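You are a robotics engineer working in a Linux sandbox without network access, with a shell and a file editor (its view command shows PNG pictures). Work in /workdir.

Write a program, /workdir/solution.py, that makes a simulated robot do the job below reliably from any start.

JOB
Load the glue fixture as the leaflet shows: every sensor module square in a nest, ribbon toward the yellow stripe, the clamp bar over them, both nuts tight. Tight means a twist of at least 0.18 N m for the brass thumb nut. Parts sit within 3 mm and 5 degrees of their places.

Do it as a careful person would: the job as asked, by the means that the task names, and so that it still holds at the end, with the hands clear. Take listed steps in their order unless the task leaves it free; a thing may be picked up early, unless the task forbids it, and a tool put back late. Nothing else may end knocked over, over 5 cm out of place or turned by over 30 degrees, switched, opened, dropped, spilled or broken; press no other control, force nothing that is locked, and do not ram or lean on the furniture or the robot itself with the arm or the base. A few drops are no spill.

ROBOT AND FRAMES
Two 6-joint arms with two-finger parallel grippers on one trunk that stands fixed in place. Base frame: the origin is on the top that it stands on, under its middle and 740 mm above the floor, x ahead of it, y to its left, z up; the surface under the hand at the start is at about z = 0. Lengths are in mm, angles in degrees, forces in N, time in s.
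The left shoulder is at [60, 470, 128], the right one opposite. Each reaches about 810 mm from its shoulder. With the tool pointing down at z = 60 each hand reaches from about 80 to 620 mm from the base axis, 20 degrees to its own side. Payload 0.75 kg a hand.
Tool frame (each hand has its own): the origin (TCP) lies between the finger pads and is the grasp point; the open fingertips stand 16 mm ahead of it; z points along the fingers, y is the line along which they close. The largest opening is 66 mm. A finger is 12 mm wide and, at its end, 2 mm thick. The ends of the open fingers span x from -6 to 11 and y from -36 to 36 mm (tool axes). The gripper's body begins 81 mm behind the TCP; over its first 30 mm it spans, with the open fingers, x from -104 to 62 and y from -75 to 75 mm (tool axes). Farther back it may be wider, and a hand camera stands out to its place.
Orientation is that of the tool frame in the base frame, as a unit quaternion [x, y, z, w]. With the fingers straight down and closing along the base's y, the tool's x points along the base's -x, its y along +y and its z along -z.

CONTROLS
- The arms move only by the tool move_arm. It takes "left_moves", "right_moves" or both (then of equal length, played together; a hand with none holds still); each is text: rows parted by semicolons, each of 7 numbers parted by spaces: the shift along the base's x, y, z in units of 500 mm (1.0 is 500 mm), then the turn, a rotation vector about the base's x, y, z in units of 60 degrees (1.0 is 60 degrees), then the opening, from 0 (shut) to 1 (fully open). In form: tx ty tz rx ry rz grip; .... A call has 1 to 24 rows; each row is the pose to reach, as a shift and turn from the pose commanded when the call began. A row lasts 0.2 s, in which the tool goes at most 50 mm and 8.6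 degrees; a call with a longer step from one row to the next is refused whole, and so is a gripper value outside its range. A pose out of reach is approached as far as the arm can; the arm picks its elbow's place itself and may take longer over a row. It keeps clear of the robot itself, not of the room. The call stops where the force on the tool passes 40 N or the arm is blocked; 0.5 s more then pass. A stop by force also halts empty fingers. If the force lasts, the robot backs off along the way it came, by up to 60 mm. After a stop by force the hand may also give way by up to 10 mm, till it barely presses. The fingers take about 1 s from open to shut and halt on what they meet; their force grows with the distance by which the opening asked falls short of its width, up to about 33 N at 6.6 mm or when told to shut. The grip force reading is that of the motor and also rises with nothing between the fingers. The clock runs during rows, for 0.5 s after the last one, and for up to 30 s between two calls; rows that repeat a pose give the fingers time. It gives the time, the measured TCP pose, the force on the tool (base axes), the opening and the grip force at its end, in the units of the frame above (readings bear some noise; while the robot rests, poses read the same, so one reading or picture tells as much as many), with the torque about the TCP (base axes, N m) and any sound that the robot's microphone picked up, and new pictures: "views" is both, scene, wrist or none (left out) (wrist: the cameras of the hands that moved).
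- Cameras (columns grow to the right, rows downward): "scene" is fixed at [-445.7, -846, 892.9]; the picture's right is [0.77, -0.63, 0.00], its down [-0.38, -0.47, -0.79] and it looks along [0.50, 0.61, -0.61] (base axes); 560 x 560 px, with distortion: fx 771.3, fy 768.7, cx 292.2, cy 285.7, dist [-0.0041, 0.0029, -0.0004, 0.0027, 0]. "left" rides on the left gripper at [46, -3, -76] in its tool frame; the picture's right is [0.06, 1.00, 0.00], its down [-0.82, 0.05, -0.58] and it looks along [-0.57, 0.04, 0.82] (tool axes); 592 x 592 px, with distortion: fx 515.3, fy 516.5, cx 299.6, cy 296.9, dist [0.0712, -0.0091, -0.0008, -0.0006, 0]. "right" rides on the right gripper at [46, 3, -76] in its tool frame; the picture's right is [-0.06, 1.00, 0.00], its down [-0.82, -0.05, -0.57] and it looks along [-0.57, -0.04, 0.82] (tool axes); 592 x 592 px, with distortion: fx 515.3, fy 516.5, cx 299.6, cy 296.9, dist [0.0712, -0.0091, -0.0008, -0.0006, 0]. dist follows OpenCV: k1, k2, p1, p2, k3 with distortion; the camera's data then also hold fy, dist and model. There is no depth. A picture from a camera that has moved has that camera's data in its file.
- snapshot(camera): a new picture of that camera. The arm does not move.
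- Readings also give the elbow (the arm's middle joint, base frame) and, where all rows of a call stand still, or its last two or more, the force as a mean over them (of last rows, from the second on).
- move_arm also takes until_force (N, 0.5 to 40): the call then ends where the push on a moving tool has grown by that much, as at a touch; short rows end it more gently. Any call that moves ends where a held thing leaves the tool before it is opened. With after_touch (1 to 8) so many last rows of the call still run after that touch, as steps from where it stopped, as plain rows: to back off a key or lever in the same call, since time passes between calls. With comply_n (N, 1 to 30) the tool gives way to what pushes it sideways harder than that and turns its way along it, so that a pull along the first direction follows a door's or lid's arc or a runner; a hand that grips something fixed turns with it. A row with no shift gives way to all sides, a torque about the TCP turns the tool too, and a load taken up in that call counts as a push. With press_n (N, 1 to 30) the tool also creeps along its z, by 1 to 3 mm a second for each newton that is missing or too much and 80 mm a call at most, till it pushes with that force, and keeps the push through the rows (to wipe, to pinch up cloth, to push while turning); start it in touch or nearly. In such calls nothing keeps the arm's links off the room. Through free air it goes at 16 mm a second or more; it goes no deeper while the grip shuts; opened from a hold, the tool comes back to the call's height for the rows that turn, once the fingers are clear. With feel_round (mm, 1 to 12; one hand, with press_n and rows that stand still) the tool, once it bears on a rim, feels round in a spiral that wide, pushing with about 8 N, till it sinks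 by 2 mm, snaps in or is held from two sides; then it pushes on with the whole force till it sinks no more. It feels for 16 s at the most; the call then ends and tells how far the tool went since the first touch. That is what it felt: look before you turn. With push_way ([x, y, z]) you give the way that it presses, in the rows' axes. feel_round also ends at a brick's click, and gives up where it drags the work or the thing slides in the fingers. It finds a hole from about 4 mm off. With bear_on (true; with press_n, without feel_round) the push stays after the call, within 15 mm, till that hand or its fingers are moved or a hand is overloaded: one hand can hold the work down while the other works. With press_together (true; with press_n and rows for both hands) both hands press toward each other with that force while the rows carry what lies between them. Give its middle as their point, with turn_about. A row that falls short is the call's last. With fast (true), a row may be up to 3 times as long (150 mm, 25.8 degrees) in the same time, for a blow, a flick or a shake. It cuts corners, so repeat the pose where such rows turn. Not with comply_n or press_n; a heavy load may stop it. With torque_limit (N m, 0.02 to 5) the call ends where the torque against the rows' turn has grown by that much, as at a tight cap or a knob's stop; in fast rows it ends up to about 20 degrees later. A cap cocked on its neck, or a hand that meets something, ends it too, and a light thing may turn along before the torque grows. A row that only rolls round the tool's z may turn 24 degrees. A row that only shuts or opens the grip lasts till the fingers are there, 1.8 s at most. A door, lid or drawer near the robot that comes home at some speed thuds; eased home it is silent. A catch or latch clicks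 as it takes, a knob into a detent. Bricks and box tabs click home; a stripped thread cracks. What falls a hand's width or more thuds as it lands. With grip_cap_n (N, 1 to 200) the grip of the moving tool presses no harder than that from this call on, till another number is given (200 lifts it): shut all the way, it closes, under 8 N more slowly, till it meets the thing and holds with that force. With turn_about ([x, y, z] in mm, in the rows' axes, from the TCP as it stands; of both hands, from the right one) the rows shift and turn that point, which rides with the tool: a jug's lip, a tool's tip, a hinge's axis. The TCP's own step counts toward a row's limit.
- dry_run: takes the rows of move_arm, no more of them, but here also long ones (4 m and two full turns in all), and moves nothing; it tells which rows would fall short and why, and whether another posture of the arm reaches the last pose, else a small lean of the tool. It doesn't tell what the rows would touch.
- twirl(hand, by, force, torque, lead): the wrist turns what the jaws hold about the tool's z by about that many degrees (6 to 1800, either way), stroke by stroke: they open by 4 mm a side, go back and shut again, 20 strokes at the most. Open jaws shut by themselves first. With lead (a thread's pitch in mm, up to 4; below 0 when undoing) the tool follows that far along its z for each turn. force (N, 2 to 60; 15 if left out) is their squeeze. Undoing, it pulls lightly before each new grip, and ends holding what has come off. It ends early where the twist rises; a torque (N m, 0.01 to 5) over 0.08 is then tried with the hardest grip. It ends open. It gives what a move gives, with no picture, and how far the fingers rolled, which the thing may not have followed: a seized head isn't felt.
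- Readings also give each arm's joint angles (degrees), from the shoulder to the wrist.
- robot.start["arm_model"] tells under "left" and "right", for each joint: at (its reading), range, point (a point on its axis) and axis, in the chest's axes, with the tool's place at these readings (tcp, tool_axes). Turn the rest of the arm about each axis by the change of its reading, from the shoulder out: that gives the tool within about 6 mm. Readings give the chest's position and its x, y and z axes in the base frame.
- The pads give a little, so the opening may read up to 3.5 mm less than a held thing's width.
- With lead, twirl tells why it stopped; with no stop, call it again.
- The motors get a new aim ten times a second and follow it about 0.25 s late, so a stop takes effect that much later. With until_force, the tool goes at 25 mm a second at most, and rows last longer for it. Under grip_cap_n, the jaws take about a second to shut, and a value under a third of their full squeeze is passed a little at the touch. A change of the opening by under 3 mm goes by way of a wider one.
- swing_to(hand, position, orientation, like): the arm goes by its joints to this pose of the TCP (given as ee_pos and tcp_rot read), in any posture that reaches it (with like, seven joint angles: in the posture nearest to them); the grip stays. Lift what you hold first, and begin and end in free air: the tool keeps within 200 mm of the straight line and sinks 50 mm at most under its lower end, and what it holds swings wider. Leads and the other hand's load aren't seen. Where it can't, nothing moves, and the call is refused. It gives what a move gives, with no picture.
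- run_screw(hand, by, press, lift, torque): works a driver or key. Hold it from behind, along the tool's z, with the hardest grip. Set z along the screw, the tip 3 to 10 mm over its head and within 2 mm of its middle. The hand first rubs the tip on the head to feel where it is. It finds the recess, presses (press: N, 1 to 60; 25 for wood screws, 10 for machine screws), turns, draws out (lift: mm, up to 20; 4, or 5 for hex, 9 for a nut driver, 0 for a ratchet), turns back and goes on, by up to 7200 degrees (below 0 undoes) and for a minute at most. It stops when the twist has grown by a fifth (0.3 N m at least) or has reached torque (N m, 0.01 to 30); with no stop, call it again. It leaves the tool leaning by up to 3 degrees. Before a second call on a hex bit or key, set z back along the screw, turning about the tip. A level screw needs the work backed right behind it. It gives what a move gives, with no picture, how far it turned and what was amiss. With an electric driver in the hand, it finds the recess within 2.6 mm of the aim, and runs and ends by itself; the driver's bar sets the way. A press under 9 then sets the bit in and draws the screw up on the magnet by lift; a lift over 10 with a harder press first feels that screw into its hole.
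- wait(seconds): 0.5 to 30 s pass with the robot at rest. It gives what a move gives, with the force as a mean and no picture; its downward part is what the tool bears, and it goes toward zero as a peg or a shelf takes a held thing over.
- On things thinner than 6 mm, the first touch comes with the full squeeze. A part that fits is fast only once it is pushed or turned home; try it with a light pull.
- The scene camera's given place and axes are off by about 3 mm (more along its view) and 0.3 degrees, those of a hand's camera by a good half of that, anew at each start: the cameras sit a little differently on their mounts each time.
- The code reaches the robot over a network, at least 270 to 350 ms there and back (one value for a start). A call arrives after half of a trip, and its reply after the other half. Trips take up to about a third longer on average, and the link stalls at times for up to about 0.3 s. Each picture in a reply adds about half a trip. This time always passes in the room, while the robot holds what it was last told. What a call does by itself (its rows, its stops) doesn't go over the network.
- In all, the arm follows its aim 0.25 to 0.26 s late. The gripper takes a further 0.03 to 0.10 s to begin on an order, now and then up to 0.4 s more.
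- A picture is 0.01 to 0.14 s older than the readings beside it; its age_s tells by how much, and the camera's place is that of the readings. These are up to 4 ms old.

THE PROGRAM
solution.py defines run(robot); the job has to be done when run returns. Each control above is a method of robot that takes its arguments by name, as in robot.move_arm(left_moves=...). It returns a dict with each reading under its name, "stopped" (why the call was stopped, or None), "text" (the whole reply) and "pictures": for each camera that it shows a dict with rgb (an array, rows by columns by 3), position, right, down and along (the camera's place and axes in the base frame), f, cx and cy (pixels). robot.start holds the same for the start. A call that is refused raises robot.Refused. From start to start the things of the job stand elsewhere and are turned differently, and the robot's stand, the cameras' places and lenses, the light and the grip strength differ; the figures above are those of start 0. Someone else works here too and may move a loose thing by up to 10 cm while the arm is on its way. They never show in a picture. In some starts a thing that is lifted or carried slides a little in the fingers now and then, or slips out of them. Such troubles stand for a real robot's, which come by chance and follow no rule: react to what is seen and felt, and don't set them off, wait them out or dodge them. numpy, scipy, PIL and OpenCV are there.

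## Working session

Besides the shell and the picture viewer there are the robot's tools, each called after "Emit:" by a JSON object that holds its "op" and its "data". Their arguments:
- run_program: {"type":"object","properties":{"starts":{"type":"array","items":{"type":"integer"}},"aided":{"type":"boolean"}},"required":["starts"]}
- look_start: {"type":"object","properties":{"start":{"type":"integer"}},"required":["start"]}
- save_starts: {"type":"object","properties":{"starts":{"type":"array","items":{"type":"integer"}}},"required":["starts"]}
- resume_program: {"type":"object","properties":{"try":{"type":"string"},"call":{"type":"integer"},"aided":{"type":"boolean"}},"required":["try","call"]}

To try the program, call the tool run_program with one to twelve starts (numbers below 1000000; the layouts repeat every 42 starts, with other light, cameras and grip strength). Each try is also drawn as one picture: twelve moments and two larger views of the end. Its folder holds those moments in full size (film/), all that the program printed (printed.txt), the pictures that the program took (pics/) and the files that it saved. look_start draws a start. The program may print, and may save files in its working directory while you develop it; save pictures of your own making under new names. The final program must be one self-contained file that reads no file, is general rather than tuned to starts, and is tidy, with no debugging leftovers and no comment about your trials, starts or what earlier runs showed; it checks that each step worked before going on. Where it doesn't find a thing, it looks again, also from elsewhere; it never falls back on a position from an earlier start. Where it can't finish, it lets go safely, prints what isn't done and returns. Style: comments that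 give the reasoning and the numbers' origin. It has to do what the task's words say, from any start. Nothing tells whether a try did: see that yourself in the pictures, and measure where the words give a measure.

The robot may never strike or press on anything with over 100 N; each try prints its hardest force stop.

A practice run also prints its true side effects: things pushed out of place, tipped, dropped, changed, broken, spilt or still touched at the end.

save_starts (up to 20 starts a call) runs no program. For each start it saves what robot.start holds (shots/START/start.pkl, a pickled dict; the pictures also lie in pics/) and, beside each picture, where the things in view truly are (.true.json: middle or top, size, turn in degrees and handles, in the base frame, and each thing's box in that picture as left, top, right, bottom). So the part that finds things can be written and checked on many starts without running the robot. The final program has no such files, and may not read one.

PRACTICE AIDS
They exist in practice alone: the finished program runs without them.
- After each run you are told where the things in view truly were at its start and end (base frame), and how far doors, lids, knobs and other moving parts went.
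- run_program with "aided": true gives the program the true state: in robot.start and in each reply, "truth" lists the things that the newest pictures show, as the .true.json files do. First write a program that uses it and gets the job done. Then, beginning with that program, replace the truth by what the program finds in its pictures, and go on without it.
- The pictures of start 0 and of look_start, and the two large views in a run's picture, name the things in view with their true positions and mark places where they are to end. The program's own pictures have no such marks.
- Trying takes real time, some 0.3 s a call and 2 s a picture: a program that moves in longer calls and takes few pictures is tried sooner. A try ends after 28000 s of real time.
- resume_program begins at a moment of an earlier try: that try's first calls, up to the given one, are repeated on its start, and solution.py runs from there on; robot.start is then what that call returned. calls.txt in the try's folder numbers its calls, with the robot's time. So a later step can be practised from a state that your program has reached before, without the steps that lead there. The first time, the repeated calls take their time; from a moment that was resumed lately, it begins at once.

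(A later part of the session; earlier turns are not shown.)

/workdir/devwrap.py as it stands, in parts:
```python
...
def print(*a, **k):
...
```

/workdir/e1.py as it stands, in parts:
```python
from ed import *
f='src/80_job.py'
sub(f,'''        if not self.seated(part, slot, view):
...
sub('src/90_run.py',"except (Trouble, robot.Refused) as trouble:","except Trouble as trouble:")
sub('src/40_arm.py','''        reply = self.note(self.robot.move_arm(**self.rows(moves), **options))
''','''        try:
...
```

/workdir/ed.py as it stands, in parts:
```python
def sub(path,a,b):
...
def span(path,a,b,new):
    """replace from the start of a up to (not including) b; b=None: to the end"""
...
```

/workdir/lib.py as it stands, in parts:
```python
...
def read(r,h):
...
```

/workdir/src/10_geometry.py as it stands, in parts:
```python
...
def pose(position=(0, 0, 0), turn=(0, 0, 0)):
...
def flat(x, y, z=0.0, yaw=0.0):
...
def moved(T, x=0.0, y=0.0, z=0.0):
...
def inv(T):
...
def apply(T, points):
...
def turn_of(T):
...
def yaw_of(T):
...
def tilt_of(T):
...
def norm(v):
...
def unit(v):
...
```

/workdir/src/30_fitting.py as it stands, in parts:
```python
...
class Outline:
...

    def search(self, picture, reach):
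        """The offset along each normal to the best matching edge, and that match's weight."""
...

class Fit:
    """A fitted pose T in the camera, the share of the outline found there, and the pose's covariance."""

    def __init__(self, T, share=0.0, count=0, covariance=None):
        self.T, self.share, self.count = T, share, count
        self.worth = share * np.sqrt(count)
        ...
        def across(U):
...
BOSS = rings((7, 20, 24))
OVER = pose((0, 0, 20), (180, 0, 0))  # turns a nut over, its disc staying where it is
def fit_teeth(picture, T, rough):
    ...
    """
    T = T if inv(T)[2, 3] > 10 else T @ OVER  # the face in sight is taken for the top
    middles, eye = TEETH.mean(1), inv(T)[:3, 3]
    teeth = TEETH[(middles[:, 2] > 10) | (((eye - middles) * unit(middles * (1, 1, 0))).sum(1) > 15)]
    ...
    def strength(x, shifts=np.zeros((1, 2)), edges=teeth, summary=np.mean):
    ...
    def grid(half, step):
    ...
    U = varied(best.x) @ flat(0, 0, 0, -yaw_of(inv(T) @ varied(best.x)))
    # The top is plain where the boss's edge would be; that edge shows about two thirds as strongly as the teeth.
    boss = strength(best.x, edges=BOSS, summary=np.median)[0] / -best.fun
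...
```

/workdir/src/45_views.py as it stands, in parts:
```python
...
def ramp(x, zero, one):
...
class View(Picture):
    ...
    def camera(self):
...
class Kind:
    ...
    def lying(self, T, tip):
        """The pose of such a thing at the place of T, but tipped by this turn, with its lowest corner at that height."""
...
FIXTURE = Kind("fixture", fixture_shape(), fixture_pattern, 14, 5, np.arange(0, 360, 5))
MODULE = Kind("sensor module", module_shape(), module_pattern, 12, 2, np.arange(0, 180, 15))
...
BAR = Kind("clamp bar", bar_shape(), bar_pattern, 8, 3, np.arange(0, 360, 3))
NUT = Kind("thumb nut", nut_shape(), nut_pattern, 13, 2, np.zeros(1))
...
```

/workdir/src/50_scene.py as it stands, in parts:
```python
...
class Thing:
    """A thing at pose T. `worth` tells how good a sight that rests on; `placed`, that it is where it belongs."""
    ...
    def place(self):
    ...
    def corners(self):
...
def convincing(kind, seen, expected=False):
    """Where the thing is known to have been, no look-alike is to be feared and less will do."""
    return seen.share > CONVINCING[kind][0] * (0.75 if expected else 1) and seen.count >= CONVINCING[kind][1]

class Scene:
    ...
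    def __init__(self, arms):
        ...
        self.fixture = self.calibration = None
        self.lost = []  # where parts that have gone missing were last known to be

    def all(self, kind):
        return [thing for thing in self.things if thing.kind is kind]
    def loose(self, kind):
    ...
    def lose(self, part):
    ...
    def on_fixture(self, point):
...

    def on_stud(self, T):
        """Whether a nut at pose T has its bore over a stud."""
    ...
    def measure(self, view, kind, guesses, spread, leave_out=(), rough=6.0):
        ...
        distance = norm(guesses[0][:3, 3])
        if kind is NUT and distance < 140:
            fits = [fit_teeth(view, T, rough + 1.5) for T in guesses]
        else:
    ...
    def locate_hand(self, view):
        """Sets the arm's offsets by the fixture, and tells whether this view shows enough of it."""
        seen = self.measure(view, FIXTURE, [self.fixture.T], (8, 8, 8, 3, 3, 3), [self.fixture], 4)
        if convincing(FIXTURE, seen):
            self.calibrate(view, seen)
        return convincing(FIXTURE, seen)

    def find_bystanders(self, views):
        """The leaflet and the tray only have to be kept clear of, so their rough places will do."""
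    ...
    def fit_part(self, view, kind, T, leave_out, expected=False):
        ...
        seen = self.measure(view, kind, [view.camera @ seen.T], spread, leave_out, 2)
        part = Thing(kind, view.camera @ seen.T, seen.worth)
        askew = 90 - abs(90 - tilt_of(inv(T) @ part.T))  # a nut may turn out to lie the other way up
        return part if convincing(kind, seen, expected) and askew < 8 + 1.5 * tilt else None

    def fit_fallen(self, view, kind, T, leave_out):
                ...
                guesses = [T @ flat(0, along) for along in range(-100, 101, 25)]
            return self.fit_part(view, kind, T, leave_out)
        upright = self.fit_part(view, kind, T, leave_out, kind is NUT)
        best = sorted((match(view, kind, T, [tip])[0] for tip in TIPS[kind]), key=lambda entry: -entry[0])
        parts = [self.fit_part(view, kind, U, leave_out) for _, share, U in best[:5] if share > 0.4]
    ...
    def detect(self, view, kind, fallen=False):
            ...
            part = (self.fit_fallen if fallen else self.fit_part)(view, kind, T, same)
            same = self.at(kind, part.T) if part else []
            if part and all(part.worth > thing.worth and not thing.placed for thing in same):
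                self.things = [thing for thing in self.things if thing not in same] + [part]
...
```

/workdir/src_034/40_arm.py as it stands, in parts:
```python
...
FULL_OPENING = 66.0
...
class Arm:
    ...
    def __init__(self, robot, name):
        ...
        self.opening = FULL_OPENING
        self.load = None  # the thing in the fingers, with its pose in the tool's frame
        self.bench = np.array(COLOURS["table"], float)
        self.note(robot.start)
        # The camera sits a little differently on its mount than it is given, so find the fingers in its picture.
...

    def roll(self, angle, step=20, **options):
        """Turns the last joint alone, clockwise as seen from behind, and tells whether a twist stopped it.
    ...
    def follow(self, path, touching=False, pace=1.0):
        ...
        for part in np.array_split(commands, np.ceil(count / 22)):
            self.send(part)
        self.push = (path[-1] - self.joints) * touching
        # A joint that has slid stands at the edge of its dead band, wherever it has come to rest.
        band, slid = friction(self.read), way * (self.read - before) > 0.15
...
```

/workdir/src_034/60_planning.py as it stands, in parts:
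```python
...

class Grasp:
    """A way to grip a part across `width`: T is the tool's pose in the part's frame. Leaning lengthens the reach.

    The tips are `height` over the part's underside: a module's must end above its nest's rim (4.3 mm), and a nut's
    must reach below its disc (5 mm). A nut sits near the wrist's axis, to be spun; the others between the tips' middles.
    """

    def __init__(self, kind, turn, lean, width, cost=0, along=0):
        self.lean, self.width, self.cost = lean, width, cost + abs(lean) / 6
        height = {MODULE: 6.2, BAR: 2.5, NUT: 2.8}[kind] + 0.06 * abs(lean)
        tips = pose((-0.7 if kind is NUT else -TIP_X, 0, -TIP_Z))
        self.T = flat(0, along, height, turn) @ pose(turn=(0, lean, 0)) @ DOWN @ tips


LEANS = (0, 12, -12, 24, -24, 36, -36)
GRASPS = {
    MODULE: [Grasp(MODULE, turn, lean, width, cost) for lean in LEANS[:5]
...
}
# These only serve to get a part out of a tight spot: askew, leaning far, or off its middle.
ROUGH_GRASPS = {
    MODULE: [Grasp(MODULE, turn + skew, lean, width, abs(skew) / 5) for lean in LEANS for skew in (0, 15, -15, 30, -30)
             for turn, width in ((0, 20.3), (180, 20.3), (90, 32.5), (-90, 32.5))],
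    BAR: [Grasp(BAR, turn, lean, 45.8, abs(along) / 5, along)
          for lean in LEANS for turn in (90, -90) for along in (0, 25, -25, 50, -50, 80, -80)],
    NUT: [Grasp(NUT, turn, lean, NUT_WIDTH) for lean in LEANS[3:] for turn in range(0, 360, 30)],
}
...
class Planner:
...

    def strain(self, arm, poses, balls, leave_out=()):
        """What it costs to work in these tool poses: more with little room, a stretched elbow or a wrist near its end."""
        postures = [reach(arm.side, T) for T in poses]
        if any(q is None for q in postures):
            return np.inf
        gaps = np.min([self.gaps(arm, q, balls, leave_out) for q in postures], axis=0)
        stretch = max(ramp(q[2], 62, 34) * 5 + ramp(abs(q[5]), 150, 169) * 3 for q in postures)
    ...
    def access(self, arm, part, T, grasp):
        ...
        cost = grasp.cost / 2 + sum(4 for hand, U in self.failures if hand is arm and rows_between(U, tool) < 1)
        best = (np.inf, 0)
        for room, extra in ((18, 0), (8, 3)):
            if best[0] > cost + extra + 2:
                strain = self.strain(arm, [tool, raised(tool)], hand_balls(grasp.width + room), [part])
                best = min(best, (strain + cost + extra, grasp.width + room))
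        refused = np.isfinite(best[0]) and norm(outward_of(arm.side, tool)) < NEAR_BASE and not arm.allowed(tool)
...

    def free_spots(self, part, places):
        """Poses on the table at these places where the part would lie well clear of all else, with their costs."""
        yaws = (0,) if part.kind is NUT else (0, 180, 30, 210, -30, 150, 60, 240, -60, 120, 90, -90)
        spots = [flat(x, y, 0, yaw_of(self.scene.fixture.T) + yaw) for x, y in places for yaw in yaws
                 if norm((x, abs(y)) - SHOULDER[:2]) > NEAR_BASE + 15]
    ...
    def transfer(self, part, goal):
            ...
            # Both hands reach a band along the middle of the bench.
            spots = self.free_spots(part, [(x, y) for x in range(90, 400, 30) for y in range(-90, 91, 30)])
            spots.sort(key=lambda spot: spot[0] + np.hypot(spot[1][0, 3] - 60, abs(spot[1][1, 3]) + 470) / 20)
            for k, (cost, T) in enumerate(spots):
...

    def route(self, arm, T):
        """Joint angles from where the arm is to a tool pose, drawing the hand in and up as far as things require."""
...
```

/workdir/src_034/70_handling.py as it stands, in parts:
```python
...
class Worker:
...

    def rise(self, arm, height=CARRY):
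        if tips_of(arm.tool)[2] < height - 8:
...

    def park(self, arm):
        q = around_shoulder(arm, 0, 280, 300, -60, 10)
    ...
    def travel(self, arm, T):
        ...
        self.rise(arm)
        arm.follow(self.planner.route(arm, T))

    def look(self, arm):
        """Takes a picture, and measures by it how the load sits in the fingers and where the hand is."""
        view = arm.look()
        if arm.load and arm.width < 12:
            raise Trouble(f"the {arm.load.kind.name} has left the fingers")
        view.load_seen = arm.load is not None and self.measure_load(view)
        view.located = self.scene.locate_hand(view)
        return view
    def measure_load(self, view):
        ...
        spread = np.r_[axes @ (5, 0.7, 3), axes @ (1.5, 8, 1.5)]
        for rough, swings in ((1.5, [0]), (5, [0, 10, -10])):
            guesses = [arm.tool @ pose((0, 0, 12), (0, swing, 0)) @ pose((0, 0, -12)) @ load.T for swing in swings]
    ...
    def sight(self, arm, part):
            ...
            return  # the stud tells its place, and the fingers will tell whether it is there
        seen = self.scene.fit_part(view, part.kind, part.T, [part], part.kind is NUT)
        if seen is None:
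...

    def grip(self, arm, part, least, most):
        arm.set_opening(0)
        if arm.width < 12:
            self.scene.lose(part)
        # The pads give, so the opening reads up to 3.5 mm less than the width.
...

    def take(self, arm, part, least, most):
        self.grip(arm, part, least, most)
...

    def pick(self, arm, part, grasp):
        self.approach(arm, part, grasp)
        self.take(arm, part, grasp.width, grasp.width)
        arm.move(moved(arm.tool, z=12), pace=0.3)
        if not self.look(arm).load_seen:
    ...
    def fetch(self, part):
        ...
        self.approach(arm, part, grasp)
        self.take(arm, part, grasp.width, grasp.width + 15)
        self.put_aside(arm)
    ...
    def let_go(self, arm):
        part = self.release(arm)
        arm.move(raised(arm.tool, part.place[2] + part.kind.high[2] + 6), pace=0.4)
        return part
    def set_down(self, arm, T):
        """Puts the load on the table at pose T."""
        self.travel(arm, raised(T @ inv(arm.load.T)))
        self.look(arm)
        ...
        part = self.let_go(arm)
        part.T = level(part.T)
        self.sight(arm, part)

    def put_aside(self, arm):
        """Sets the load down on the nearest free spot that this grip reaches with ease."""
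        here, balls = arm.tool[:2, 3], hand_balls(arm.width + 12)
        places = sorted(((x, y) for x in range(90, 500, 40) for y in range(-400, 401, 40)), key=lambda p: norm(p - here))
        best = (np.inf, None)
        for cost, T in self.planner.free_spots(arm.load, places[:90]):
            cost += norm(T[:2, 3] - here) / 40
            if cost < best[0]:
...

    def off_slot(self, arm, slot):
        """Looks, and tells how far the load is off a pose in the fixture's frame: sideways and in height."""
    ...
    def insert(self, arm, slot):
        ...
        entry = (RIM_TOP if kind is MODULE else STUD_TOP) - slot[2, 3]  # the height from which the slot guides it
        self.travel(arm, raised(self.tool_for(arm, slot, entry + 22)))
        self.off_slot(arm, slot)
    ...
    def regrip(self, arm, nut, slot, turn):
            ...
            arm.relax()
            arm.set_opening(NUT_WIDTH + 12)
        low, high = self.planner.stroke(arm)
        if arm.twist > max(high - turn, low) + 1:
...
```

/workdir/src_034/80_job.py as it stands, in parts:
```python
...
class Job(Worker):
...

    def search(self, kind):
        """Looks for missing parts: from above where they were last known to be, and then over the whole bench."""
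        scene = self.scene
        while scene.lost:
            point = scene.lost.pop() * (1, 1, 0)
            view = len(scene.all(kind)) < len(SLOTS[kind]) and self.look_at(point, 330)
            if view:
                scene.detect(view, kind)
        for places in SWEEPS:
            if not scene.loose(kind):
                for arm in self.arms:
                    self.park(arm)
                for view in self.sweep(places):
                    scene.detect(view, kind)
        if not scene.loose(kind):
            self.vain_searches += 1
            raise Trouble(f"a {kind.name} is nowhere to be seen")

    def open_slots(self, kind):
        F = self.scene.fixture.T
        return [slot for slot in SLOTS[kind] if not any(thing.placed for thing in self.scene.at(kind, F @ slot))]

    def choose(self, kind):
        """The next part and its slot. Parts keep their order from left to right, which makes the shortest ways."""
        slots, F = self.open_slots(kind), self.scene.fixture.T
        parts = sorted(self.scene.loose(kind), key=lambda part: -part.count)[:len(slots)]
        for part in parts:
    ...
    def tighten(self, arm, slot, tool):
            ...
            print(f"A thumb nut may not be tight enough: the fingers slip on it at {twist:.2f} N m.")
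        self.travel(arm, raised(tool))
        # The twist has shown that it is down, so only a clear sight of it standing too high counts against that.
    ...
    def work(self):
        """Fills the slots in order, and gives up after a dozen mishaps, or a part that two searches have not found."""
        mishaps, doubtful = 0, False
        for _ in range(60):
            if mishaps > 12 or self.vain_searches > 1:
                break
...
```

```bash
cd /workdir && cat > e2.py <<'E'
from ed import *
F='src/30_fitting.py'; S='src/50_scene.py'; P='src/60_planning.py'; H='src/70_handling.py'; J='src/80_job.py'; A='src/40_arm.py'
sub(F,'''    T = T if inv(T)[2, 3] > 10 else T @ OVER  # the face in sight is taken for the top
''','''    over = inv(T)[2, 3] < 10
    T = T @ OVER if over else T  # the face in sight is taken for the top
''')
span(F,'''    # The top is plain where''',None,'''    seen = Fit(U @ OVER if over else U, -0.55 * (best.fun / np.median(strength(best.x, grid(6, 1))) + 1), len(teeth))
    # Where the boss's edge would be, a plain top shows a fifth of the teeth's strength, and a boss over half of it.
    seen.other_way_up = (strength(best.x, edges=BOSS, summary=np.median)[0] > -0.35 * best.fun) != over
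    return seen
''')
sub(F,'''    """A fitted pose T in the camera, the share of the outline found there, and the pose's covariance."""
''','''    """A fitted pose T in the camera, the share of the outline found there, and the pose's covariance."""

    other_way_up = False
''')
sub(S,'(0.75 if expected else 1)','(0.8 if expected else 1)')
sub(S,'''        self.lost = []  # where parts that have gone missing were last known to be
''','''        self.lost = []  # where parts that have gone missing were last known to be
        self.upset = False  # whether a part has fallen, so that parts may lie any way up
''')
sub(S,'''        if kind is NUT and distance < 140:
''','''        if kind is NUT and distance < 140 and abs(inv(guesses[0])[2, 3] - 10) > 0.45 * distance:  # a face is in sight
''')
sub(S,'''        seen = self.measure(view, FIXTURE, [self.fixture.T], (8, 8, 8, 3, 3, 3), [self.fixture], 4)
        if convincing''','''        seen = self.measure(view, FIXTURE, [self.fixture.T], (8, 8, 8, 3, 3, 3), [self.fixture], 4)
        if seen.share < 0.75:  # it may have caught on the wrong edges
            guesses = [moved(self.fixture.T, *shift) for shift in np.vstack([5 * np.eye(3), -5 * np.eye(3)])]
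            wider = self.measure(view, FIXTURE, guesses, (8, 8, 8, 3, 3, 3), [self.fixture], 6)
            seen = wider if wider.share > seen.share + 0.05 else seen
        if convincing''')
sub(S,'''        part = Thing(kind, view.camera @ seen.T, seen.worth)
        askew = 90 - abs(90 - tilt_of(inv(T) @ part.T))  # a nut may turn out to lie the other way up
        return part if convincing(kind, seen, expected) and askew < 8 + 1.5 * tilt else None
''','''        if convincing(kind, seen, expected) and tilt_of(inv(T) @ view.camera @ seen.T) < 8 + 1.5 * tilt:
            return Thing(kind, view.camera @ (seen.T @ OVER if seen.other_way_up and self.upset else seen.T), seen.worth)
''')
sub(S,'''            return self.fit_part(view, kind, T, leave_out)
        upright = self.fit_part(view, kind, T, leave_out, kind is NUT)
''','''            return self.fit_part(view, kind, T, leave_out, True)
        upright = self.fit_part(view, kind, T, leave_out, kind is NUT)
''')
sub(S,'''            same = self.at(kind, part.T) if part else []
''','''            if part and kind is NUT:
                part.T = next((U for U in self.stud_tips() if norm(view.across(part.T, U)) < 6), part.T)
            same = self.at(kind, part.T) if part else []
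''')
sub(S,'''    def on_stud(self, T):''','''    def stud_tips(self):
        """The poses of a nut that has just been set on either stud."""
        return [self.fixture.T @ flat(0, y, STUD_TOP - 2.5) for y in STUD_YS]

    def on_stud(self, T):''')
sub(S,'''            if part and kind is NUT:
                part.T = next((U for U in self.stud_tips() if norm(view.across(part.T, U)) < 6), part.T)
''','''            if part and kind is NUT:  # its distance is poorly seen, so one in line with a stud counts as standing on it
                sight = unit(apply(part.T, (0, 0, 10)) - view.camera[:3, 3])
                part.T = next((U for U in self.stud_tips() if norm(np.cross(sight, U[:3, 3] - part.place)) < 6), part.T)
''')

# ---- planning
sub(P,'''class Grasp:
''','''def backed(T, height=CARRY):
    """As raised, but along the fingers, so that the camera keeps in view what they point at."""
    return T @ pose((0, 0, min(tips_of(T)[2] - height, 0) / max(-T[2, 2], 0.5)))


class Grasp:
''')
sub(P,'''    must reach below its disc (5 mm). A nut sits near the wrist's axis, to be spun; the others between the tips' middles.
    """
''','''    must reach below its disc (5 mm). A nut sits near the wrist's axis, to be spun; the others between the tips' middles.
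    A part that has fallen over is gripped from its side or from below, the tips 2 mm past its body's middle.
    """
''')
sub(P,'''        height = {MODULE: 6.2, BAR: 2.5, NUT: 2.8}[kind] + 0.06 * abs(lean)
        tips = pose((-0.7 if kind is NUT else -TIP_X, 0, -TIP_Z))
''','''        height = {MODULE: 6.2, BAR: 1.2 if along is None else 3.5, NUT: 2.8}[kind] + 0.06 * abs(lean)
        tips = pose((-0.7 if kind is NUT else -TIP_X, 0, -TIP_Z))
        if abs(lean) > 40:
            height, tips = {MODULE: 5.6, NUT: 10}[kind], pose((-TIP_X, 0, 2 - TIP_Z))
''')
sub(P,'cost=0, along=0):','cost=0, along=None):')
sub(P,'self.T = flat(0, along, height, turn)','self.T = flat(0, along or 0, height, turn)')
sub(P,'''LEANS = (0, 12, -12, 24, -24, 36, -36)
''','''LEANS = [0] + [s * lean for lean in (12, 24, 36, 48, 60, 75, 90, 105, 120, 138) for s in (1, -1)]
''')
sub(P,'''# These only serve to get a part out of a tight spot: askew, leaning far, or off its middle.''','''# These only serve to get a part out of a tight spot or to right it: askew, leaning far, or off its middle.''')
sub(P,'''for lean in LEANS for skew in (0, 15, -15, 30, -30)
''','''for lean in LEANS for skew in (0, 15, -15, 30, -30)
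''')
sub(P,'for lean in LEANS for turn in (90, -90) for along','for lean in LEANS[:7] for turn in (90, -90) for along')
sub(P,'for lean in LEANS[3:] for turn in range(0, 360, 30)]','for lean in LEANS for turn in range(0, 360, 30)]')
sub(P,'''    def strain(self, arm, poses, balls, leave_out=()):
        """What it costs to work in these tool poses: more with little room, a stretched elbow or a wrist near its end."""
        postures = [reach(arm.side, T) for T in poses]
        if any(q is None for q in postures):
            return np.inf
''','''    def strain(self, arm, poses, balls, leave_out=(), table=0.0):
        """What it costs to work in these tool poses: more with little room, a stretched elbow or a wrist near its end."""
        if tilt_of(poses[0] @ DOWN) > 50 or (carried(poses[0], balls) @ (0, 0, 1, -1.15)).min() < table - 0.7:
            return np.inf
        postures = [reach(arm.side, T) for T in poses]
        if any(q is None for q in postures):
            return np.inf
''')
sub(P,'''        best = (np.inf, 0)
        for room, extra in ((18, 0), (8, 3)):
            if best[0] > cost + extra + 2:
                strain = self.strain(arm, [tool, raised(tool)], hand_balls(grasp.width + room), [part])
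''','''        table = min(Thing(part.kind, T).corners[:, 2].min(), 0)  # a part that seems to lie lower shows the arm's error
        best = (np.inf, 0)
        for room, extra in ((18, 0), (8, 3)):
            if best[0] > cost + extra + 2:
                strain = self.strain(arm, [tool, raised(tool), backed(tool)], hand_balls(grasp.width + room), [part], table)
''')
sub(P,'''    def free_spots(self, part, places):
        """Poses on the table at these places where the part would lie well clear of all else, with their costs."""
        yaws = (0,) if part.kind is NUT else (0, 180, 30, 210, -30, 150, 60, 240, -60, 120, 90, -90)
''','''    def free_spots(self, part, places, yaws=(0, 180, 30, 210, -30, 150, 60, 240, -60, 120, 90, -90)):
        """Poses on the table at these places where the part would lie well clear of all else, with their costs."""
''')
sub(P,'''            spots = self.free_spots(part, [(x, y) for x in range(90, 400, 30) for y in range(-90, 91, 30)])
''','''            places = [(x, y) for x in range(90, 400, 30) for y in range(-90, 91, 30)]
            spots = self.free_spots(part, places, [0]) if part.kind is NUT else self.free_spots(part, places)
''')
sub(P,'''    def route(self, arm, T):''','''    def resting_place(self, arm):
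        """The pose on the table in which the load is best left with this grip, or None.

        A part that was taken lying over may be beyond righting in one go. Let go 20 degrees off upright it falls on its
        feet; otherwise it is laid on its side, to be taken anew.
        """
        load, here, balls = arm.load, arm.tool[:2, 3], hand_balls(arm.width + 12)
        axis = load.T[1, :3] * (1, 1, 0) * np.sign(load.T[0, 2])  # between the pads; turning about it rights the tool
        best = (np.inf, None)
        for cost, spot in self.free_spots(load, [(x, y) for x in range(90, 500, 40) for y in range(-400, 401, 40)]):
            for tip in (0, 20, 90, 102) if tilt_of(load.T @ DOWN) > 40 else (0,):
                total = cost + norm(spot[:2, 3] - here) / 40 + tip / 4
                if total < best[0]:
                    T = load.kind.lying(spot, tip * unit(axis))
                    tool = T @ inv(load.T)
                    total += self.strain(arm, [tool, raised(tool)], balls) + ramp(tilt_of(tool @ DOWN), 30, 50) * 8
                    best = min(best, (total, T), key=lambda b: b[0])
        return best[1]

    def route(self, arm, T):''')

# ---- arm
sub(A,'''        self.load = None  # the thing in the fingers, with its pose in the tool's frame
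''','''        self.load = None  # the thing in the fingers, with its pose in the tool's frame
        self.gripped = 0.0  # the opening with which they took it
''')
sub(A,'''            self.send(part)
''','''            self.send(part)
            self.check_load()
''')
sub(A,'''    def roll(self, angle''','''    def check_load(self):
        """A module that slides out of the tips is caught by its lens, which only the opening shows."""
        if self.load and abs(self.width - self.gripped) > 3:
            self.gripped = self.width
            raise Trouble(f"the {self.load.kind.name} has slipped in the fingers")

    def roll(self, angle''')

# ---- handling
span(H,'    def rise(self','    def park(self','''    def rise(self, arm):
        if tips_of(arm.tool)[2] < self.clearance(arm) - 8:
            arm.move(raised(arm.tool, self.clearance(arm)), pace=0.5)

    def clearance(self, arm):
        """The bar is carried higher, since its end dips by 40 mm when it swings in the fingers."""
        return CARRY + 30 if arm.load and arm.load.kind is BAR else CARRY

''')
sub(H,'''        arm.follow(self.planner.route(arm, T))

    def look''','''        arm.follow(self.planner.route(arm, raised(T, self.clearance(arm))))

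    def look''')
sub(H,'''        if arm.load and arm.width < 12:
            raise Trouble(f"the {arm.load.kind.name} has left the fingers")
''','''        arm.check_load()
''')
sub(H,'for rough, swings in ((1.5, [0]), (5, [0, 10, -10])):','for rough, swings in ((1.5, [0]), (5, [0, 10, -10]), (5, [20, -20, 30, -30] if load.kind is BAR else [0])):')
span(H,'        seen = self.scene.fit_part(view, part.kind, part.T, [part], part.kind is NUT)','    def grip(self','''        askew = tilt_of(part.T) > 6
        seen = self.scene.fit_part(view, part.kind, part.T, [part], part.kind is NUT or askew)
        if seen is None and self.scene.upset:
            middle = (part.corners.min(0) + part.corners.max(0)) / 2
            T = flat(*middle[:2], part.corners[:, 2].min(), yaw_of(part.T))
            seen = self.scene.fit_fallen(view, part.kind, T, [part])
        if seen is None:
            self.scene.lose(part)
            self.scene.detect(view, part.kind)
            raise Trouble(f"the {part.kind.name} is not where it was")
        away = inv(part.T) @ seen.T
        flat_down = tilt_of(seen.T) < 6 and not self.scene.on_fixture(seen.place)
        part.T, part.worth = level(seen.T) if flat_down else seen.T, seen.worth
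        if norm(away[:2, 3]) > 25 or norm(turn_of(away)) > 20:
            raise Trouble(f"the {part.kind.name} lies otherwise than it seemed")

    def approach(self, arm, part, grasp):
        """Brings the open fingers down on either side of a part, measuring it twice on the way."""
        arm.opening = FULL_OPENING
        self.travel(arm, backed(part.T @ grasp.T, max(part.top + 40, CARRY)))
        self.sight(arm, part)
        strain, arm.opening = self.planner.access(arm, part, part.T, grasp)
        if not np.isfinite(strain):
            arm.opening = FULL_OPENING
            raise Trouble(f"there is no room to grip the {part.kind.name} that way")
        arm.move(backed(part.T @ grasp.T, part.top + 9), pace=0.6)
        self.sight(arm, part)
        arm.move(backed(part.T @ grasp.T, part.top + 4), pace=2 * SLOW)
        arm.settle(part.T @ grasp.T)

''')
span(H,'    def take(self','    def pick(self','''    def take(self, arm, part, width, spare=0):
        self.grip(arm, part, width, width + spare)
        self.scene.things.remove(part)
        held = inv(arm.tool) @ part.T
        if spare and part.kind is MODULE and arm.width < width + 2.5:  # the pads have squared it
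            axis = held[:3, np.abs(held[1, :2]).argmax()]
            squaring = Rotation.align_vectors([(0, np.sign(axis[1]), 0)], [axis])[0]
            held[:3, :3] = squaring.as_matrix() @ held[:3, :3]
        held[1, 3] = 0  # the fingers have centred it
        arm.load, arm.gripped = Thing(part.kind, held), arm.width

''')
sub(H,'''        self.take(arm, part, grasp.width, grasp.width)
        arm.move(moved(arm.tool, z=12)''','''        self.take(arm, part, grasp.width)
        arm.move(moved(arm.tool, z=12)''')
sub(H,'self.take(arm, part, grasp.width, grasp.width + 15)','self.take(arm, part, grasp.width, 15)')
sub(H,'''        if arm.width < 12:
            self.scene.lose(part)''','''        if arm.width < 5:
            self.scene.lose(part)''')
sub(H,'raised(arm.tool, part.place[2] + part.kind.high[2] + 6)','backed(arm.tool, part.top + 6)')
sub(H,'self.travel(arm, raised(T @ inv(arm.load.T)))','self.travel(arm, T @ inv(arm.load.T))')
sub(H,'''        part.T = level(part.T)
        self.sight''','''        part.T = level(part.T) if tilt_of(part.T) < 45 else part.T
        self.sight''')
span(H,'    def put_aside(self','    def off_slot(self','''    def put_aside(self, arm):
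        T = self.planner.resting_place(arm)
        if T is None:
            raise Trouble(f"there is no free spot for the {arm.load.kind.name}")
        self.set_down(arm, T)

''')
sub(H,'self.travel(arm, raised(self.tool_for(arm, slot, entry + 22)))','self.travel(arm, self.tool_for(arm, slot, entry + 22))')
sub(H,'''            arm.set_opening(NUT_WIDTH + 12)
        low, high''','''            arm.set_opening(NUT_WIDTH + 24)  # slipping pads may have rolled the hand 6 mm aside
        low, high''')
sub(H,'''                arm.set_opening(NUT_WIDTH + 12)
                return twist''','''                arm.set_opening(NUT_WIDTH + 24)
                return twist''')

# ---- job
span(J,'    def search(self','    def open_slots(self','''    def search(self, kind):
        """Looks for missing parts: from above where they were last known to be, and then over the whole bench."""
        scene = self.scene

        def missing():
            return len(scene.all(kind)) < len(SLOTS[kind])

        def study(views):
            for fallen in (False, True):
                for view in views:
                    if missing():
                        scene.detect(view, kind, fallen)

        while scene.lost:
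            point = scene.lost.pop() * (1, 1, 0)
            study(list(filter(None, [missing() and self.look_at(point, 330)])))
        for places in SWEEPS:
            if not scene.loose(kind):
                for arm in self.arms:
                    self.park(arm)
                study(self.sweep(places))
        if not scene.loose(kind):
            self.vain_searches += 1
            raise Trouble(f"a {kind.name} is nowhere to be seen")

''')
sub(J,'key=lambda part: -part.count)','key=lambda part: -part.worth)')
sub(J,'self.take(arm, part, grasp.width, grasp.width)','self.take(arm, part, grasp.width)')
sub(J,'self.travel(arm, raised(tool))','self.travel(arm, tool)')
sub(J,'''            if arm.load and arm.width < 12:
                self.scene.lost.append(tips_of(arm.tool))
                arm.load = None
''','''                arm.gripped = arm.width
            if arm.load and arm.width < 5:
                self.scene.lost.append(tips_of(arm.tool))
                arm.load, self.scene.upset = None, True
''')
sub(J,'gives up after a dozen mishaps','gives up after twenty mishaps')
sub(J,'''        for _ in range(60):
            if mishaps > 12 or''','''        for _ in range(70):
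            if mishaps > 20 or''')
E
python e2.py; sed -i 's/t.count/t.worth/g' devwrap.py; ./mk.sh; python - <<'E'
exec(open('/workdir/lib.py').read())
for lean in (60,-60,138,-138):
    g=Grasp(NUT,30,lean,25.5); held=inv(g.T)
    axis=held[1,:3]*(1,1,0)*np.sign(held[0,2])
    print(lean,[round(tilt_of(NUT.lying(np.eye(4),t*unit(axis))@inv(held)@DOWN)) for t in (0,20,90,102)], round(tilt_of(held@DOWN)))
E
```

```text
60 [60, 80, 150, 162] 60
-60 [60, 80, 150, 162] 60
138 [138, 158, 132, 120] 138
-138 [138, 158, 132, 120] 138
```

```bash
cd /workdir; ls; wc -l src/*.py; cat mk.sh; cat devwrap.py
```

```text
a.txt
b.txt
cal009.pkl
dev.py
devwrap.py
dropper.py
dryB.pkl
e1.py
e2.py
ed.py
ev.sh
exp_dyn.py
exp_fric.py
exp_survey.py
gb.pkl
kin_dev.py
lagdata.pkl
lib.py
m.png
m2.png
m3.png
mk.sh
mkres.py
models_dev.py
montage.py
p.sh
pics
probe.py
probe_head.py
res.py
resume_state.py
runs
shots
show.sh
skipmod.py
solution.py
src
src_016
src_021
src_022
src_034
start0
stats.py
t1.py
t10.py
t11.py
t12.py
t13.py
t14.py
t15.py
t16.py
t17.py
t18.py
t2.py
t20.py
t21.py
t22.py
t23.py
t24.py
t25.py
t26.py
t27.py
t28.py
t29.py
t3.py
t30.py
t31.py
t32.py
t33.py
t34.py
t35.py
t36.py
t4.py
t5.py
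t6.py
t7.py
t8.py
t9.py
tmp.png
  109 src/10_geometry.py
   83 src/20_shapes.py
   93 src/25_models.py
  170 src/30_fitting.py
   68 src/35_kinematics.py
  224 src/40_arm.py
  183 src/45_views.py
  237 src/50_scene.py
  220 src/60_planning.py
  280 src/70_handling.py
  216 src/80_job.py
   12 src/90_run.py
 1895 total
#!/bin/bash
cd /workdir; cat src/[1-9]*.py devwrap.py "$@" > solution.py; python -c "import ast;ast.parse(open('solution.py').read())"; python -m pyflakes solution.py 2>/dev/null | head


# ======== development only
import pickle, time, traceback
np.set_printoptions(precision=1, suppress=True, linewidth=200)
DEV = dict(truth=[], n=0, t=0, views=[], F=None, log=open('dev.txt', 'w'))
def say(*a): print('[%d %.0fs]' % (DEV['n'], DEV['t']), *a, file=DEV['log'], flush=True)
def six(T): return np.r_[T[:3, 3], turn_of(T)]
class Spy:
    def __init__(s, robot): s.robot, s.start, s.Refused = robot, robot.start, robot.Refused
    def __getattr__(s, name):
        f = getattr(s.robot, name)
        def call(**k):
            DEV['n'] += 1
            r = f(**k)
            DEV['t'] = r.get('time_s', DEV['t'])
            if r.get('pictures'): DEV['truth'] = r.get('truth', []); DEV['pic'] = r['pictures']
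            DEV['r'] = r
            if name == 'move_arm':
                h = 'left' if 'left_moves' in k else 'right'
                DEV.setdefault('calls', []).append((DEV['n'], h, np.array([x.split() for x in k[h + '_moves'].split(';')], float), r['time_s'], r[h + '_joint angles'], r[h + '_ee_pos'], r['stopped'], r[h + '_wrist_force']))
            if r.get('stopped'): say(name, 'stopped:', r.get('stopped'))
            return r
        return call
def true_near(kind, p):
    names = {MODULE: ('sensor module', 13.5, 0), BAR: ('clamp bar', 4, 90), NUT: ('brass thumb nut', 7.5, 0)}
    n, h, dy = names[kind]
    c = [(norm(np.array(t['centre']) - p), t) for t in DEV['truth'] if t['name'] == n]
    if not c or DEV['F'] is None: return ''
    t = min(c, key=lambda x: x[0])[1]
    return 'true %s yaw %d tilt %d' % (np.array(t['centre']) - (*DEV['F'], h), wrap(t['yaw'] + dy), t['tilt'])
def wrap_method(cls, name, after=None, before=None):
    f = getattr(cls, name)
    def g(s, *a, **k):
        if before: before(s, *a, **k)
        r = f(s, *a, **k)
        if after: after(s, r, *a, **k)
        return r
    setattr(cls, name, g)
def _measure(s, r, view, kind, guesses, spread, leave_out=(), rough=6.0):
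    if not DEV.get('loud') or r.count < 12 or (DEV.get('detecting') and r.share < .6): return
    T = view.camera @ r.T
    if kind is FIXTURE:
        if r.count > 30: say('      fixture %.2f/%d' % (r.share, r.count), six(inv(guesses[0]) @ T))
    else: say('      %s %.2f/%d moved' % (kind.name, r.share, r.count), six(inv(guesses[0]) @ T), 'at', six(inv(s.fixture.T) @ T), true_near(kind, T[:3, 3]))
wrap_method(Scene, 'measure', _measure)
wrap_method(Scene, 'detect', lambda *a, **k: DEV.update(detecting=0), lambda *a, **k: DEV.update(detecting=1))
def _look(s, r):
    job = DEV['job']
    DEV['views'].append(dict(n=DEV['n'], hand=s.name, pic={k: v for k, v in DEV['pic'][s.name].items()}, mount=s.mount, read=s.read, bench=s.bench, width=s.width,
        offsets=s.offsets, load=s.load and (s.load.kind.name, s.load.T), things=[(t.kind.name, t.T, t.placed) for t in job.scene.things], truth=DEV['truth']))
wrap_method(Arm, 'look', _look)
wrap_method(Arm, 'settle', lambda s, r, T: say('    settled', difference(T, s.tool)))
wrap_method(Arm, 'move', lambda s, r, T, **k: (k.get('touching') or k.get('pace',1)<.2) and say('    pushed' if k.get('touching') else '    slow', difference(T, s.tool)))
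wrap_method(Arm, 'nudge', None, lambda s, T, touching=False: say('    nudge from', difference(T, s.tool)))
wrap_method(Arm, 'set_opening', lambda s, r, o, *f: say('    opening', round(o), '->', s.width))
wrap_method(Worker, 'off_slot', lambda s, r, arm, slot: say('    off_slot', np.array(r), 'rel', six(inv(s.scene.fixture.T @ slot) @ arm.tool @ arm.load.T), 'tips', apply(inv(arm.load.T), (TIP_X, 0, TIP_Z))))
wrap_method(Worker, 'pick', None, lambda s, arm, part, g: say('PICK', arm.name, part.kind.name, six(part.T), 'lean', g.lean, 'width', g.width))
wrap_method(Worker, 'set_down', None, lambda s, arm, T: say('SET DOWN', six(T)))
wrap_method(Worker, 'insert', None, lambda s, arm, slot, *a: say('INSERT', six(slot), 'q', arm.joints))
wrap_method(Worker, 'start_thread', None, lambda s, arm: say('SCREW', tipsF(arm)))
wrap_method(Job, 'search', None, lambda s, kind: (s.scene.lost or not s.scene.loose(kind)) and say('SEARCH', s.scene.lost))
wrap_method(Worker, 'put_aside', None, lambda s, arm: say('PUT ASIDE'))
def tipsF(arm): return apply(inv(DEV['job'].scene.fixture.T) @ arm.tool, (0, 0, TIP_Z))
def _roll(s, r, angle, step=20, **k):
    m = np.array(DEV['r'][s.name + '_moment'])
    say('    roll %d' % angle, k.get('torque_limit', ''), r, 'twist %.1f' % s.twist, 'M %.2f' % (m @ forward(s.side, s.read)[:3, 2]), 'tips', tipsF(s), 'tilt %.1f' % tilt_of(s.tool @ DOWN), 'w', s.width, 'lag', turn_of(inv(forward(s.side, s.read)) @ s.facing), 'F', DEV['r'][s.name + '_wrist_force'])
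wrap_method(Arm, 'roll', _roll)
_print = print
def print(*a, **k):
    if 'file' not in k: say('TROUBLE', *a)
    _print(*a, **k)
def _survey(s, r):
    DEV['loud'] = True
    for t in s.scene.things[1:]: say('  ', t.kind.name, six(t.T), t.worth)
    say('offsets', s.arms[0].offsets, s.arms[1].offsets)
wrap_method(Job, 'survey', _survey)
def state_of(job):
    return dict(n=DEV['n'], F=DEV['F'], things=[(t.kind.name, t.T, t.worth, t.placed) for t in job.scene.things], cov=job.scene.calibration.covariance,
                arms=[dict({k: getattr(a, k) for k in ('facing', 'offsets', 'lead', 'push', 'opening', 'bench', 'mount')}, load=a.load and (a.load.kind.name, a.load.T)) for a in job.arms])
def checkpoint(job, *a): DEV.setdefault('states', {})[DEV['n']] = state_of(job)
wrap_method(Job, 'advance', None, checkpoint)
wrap_method(Worker, 'insert', None, checkpoint)
RESUME = None
def restore(robot):
    K = {k.name: k for k in (FIXTURE, MODULE, BAR, NUT, TRAY, LEAFLET, STAND)}
    st = RESUME; DEV['n'] = st['n']; DEV['F'] = st['F']; DEV['loud'] = True
    robot.start = dict(robot.wait(seconds=0.5)); robot.start['pictures'] = {h: robot.snapshot(camera=h)['pictures'][h] for h in ('left', 'right')}
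    if st['F'] is None: DEV['F'] = None
    job = DEV['job'] = Job(robot); S = job.scene; S.things = []
    for n, T, c, p in st['things']:
        S.things.append(Thing(K[n], T, c)); S.things[-1].placed = p
    S.fixture = S.all(FIXTURE)[0]; S.calibration = Calibration(job.arms, S.fixture); S.calibration.covariance = st['cov']
    for a, d in zip(job.arms, st['arms']):
        a.__dict__.update(d); a.load = d['load'] and Thing(K[d['load'][0]], d['load'][1])
    return job
_init = Job.__init__
def _job_init(s, robot): DEV['job'] = s; _init(s, robot)
Job.__init__ = _job_init
_run = run
def dev_main(robot):
    if not RESUME: return _run(robot)
    job = restore(robot)
    job.work()
    job.withdraw()
wrap_method(Worker, 'fetch', None, lambda s, part: say('FETCH', part.kind.name, six(part.T)))
wrap_method(Worker, 'wring', lambda s, r, *a: say('  WRUNG %.2f' % r, DEV['r'][a[0].name + '_grasp_force']))
wrap_method(Job, 'review', None, lambda s, kind: say('REVIEW'))
wrap_method(Job, 'seated', lambda s, r, part, slot, view: say('  SEATED', r, part.kind.name))
wrap_method(Job, 'withdraw', lambda s, r: say('END', [(t.kind.name[-3:], bool(t.placed)) for t in s.scene.things if t.kind in SLOTS], 'real %.0f s' % (time.time() - T0), 'cpu %.0f' % time.process_time()))
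T0 = time.time()
def run(robot):
    m = [t['centre'] for t in robot.start.get('truth', []) if t['name'] == 'sensor module' and t['centre'][2] > 25]
    if m: DEV['F'] = round((m[0][0] - 10) / 50) * 50 + 10, round((m[0][1] + 30) / 50) * 50
    try: dev_main(Spy(robot))
    except Exception: say(traceback.format_exc()); print(traceback.format_exc()[-600:])
    for v in DEV['views']: v['pic']['rgb'] = cv2.imencode('.png', np.asarray(v['pic']['rgb']))[1]
    pickle.dump(dict(views=DEV['views'], states=DEV.get('states'), calls=DEV.get('calls'), start={k: v for k, v in robot.start.items() if k != 'pictures'}), open('log.pkl', 'wb'))
```

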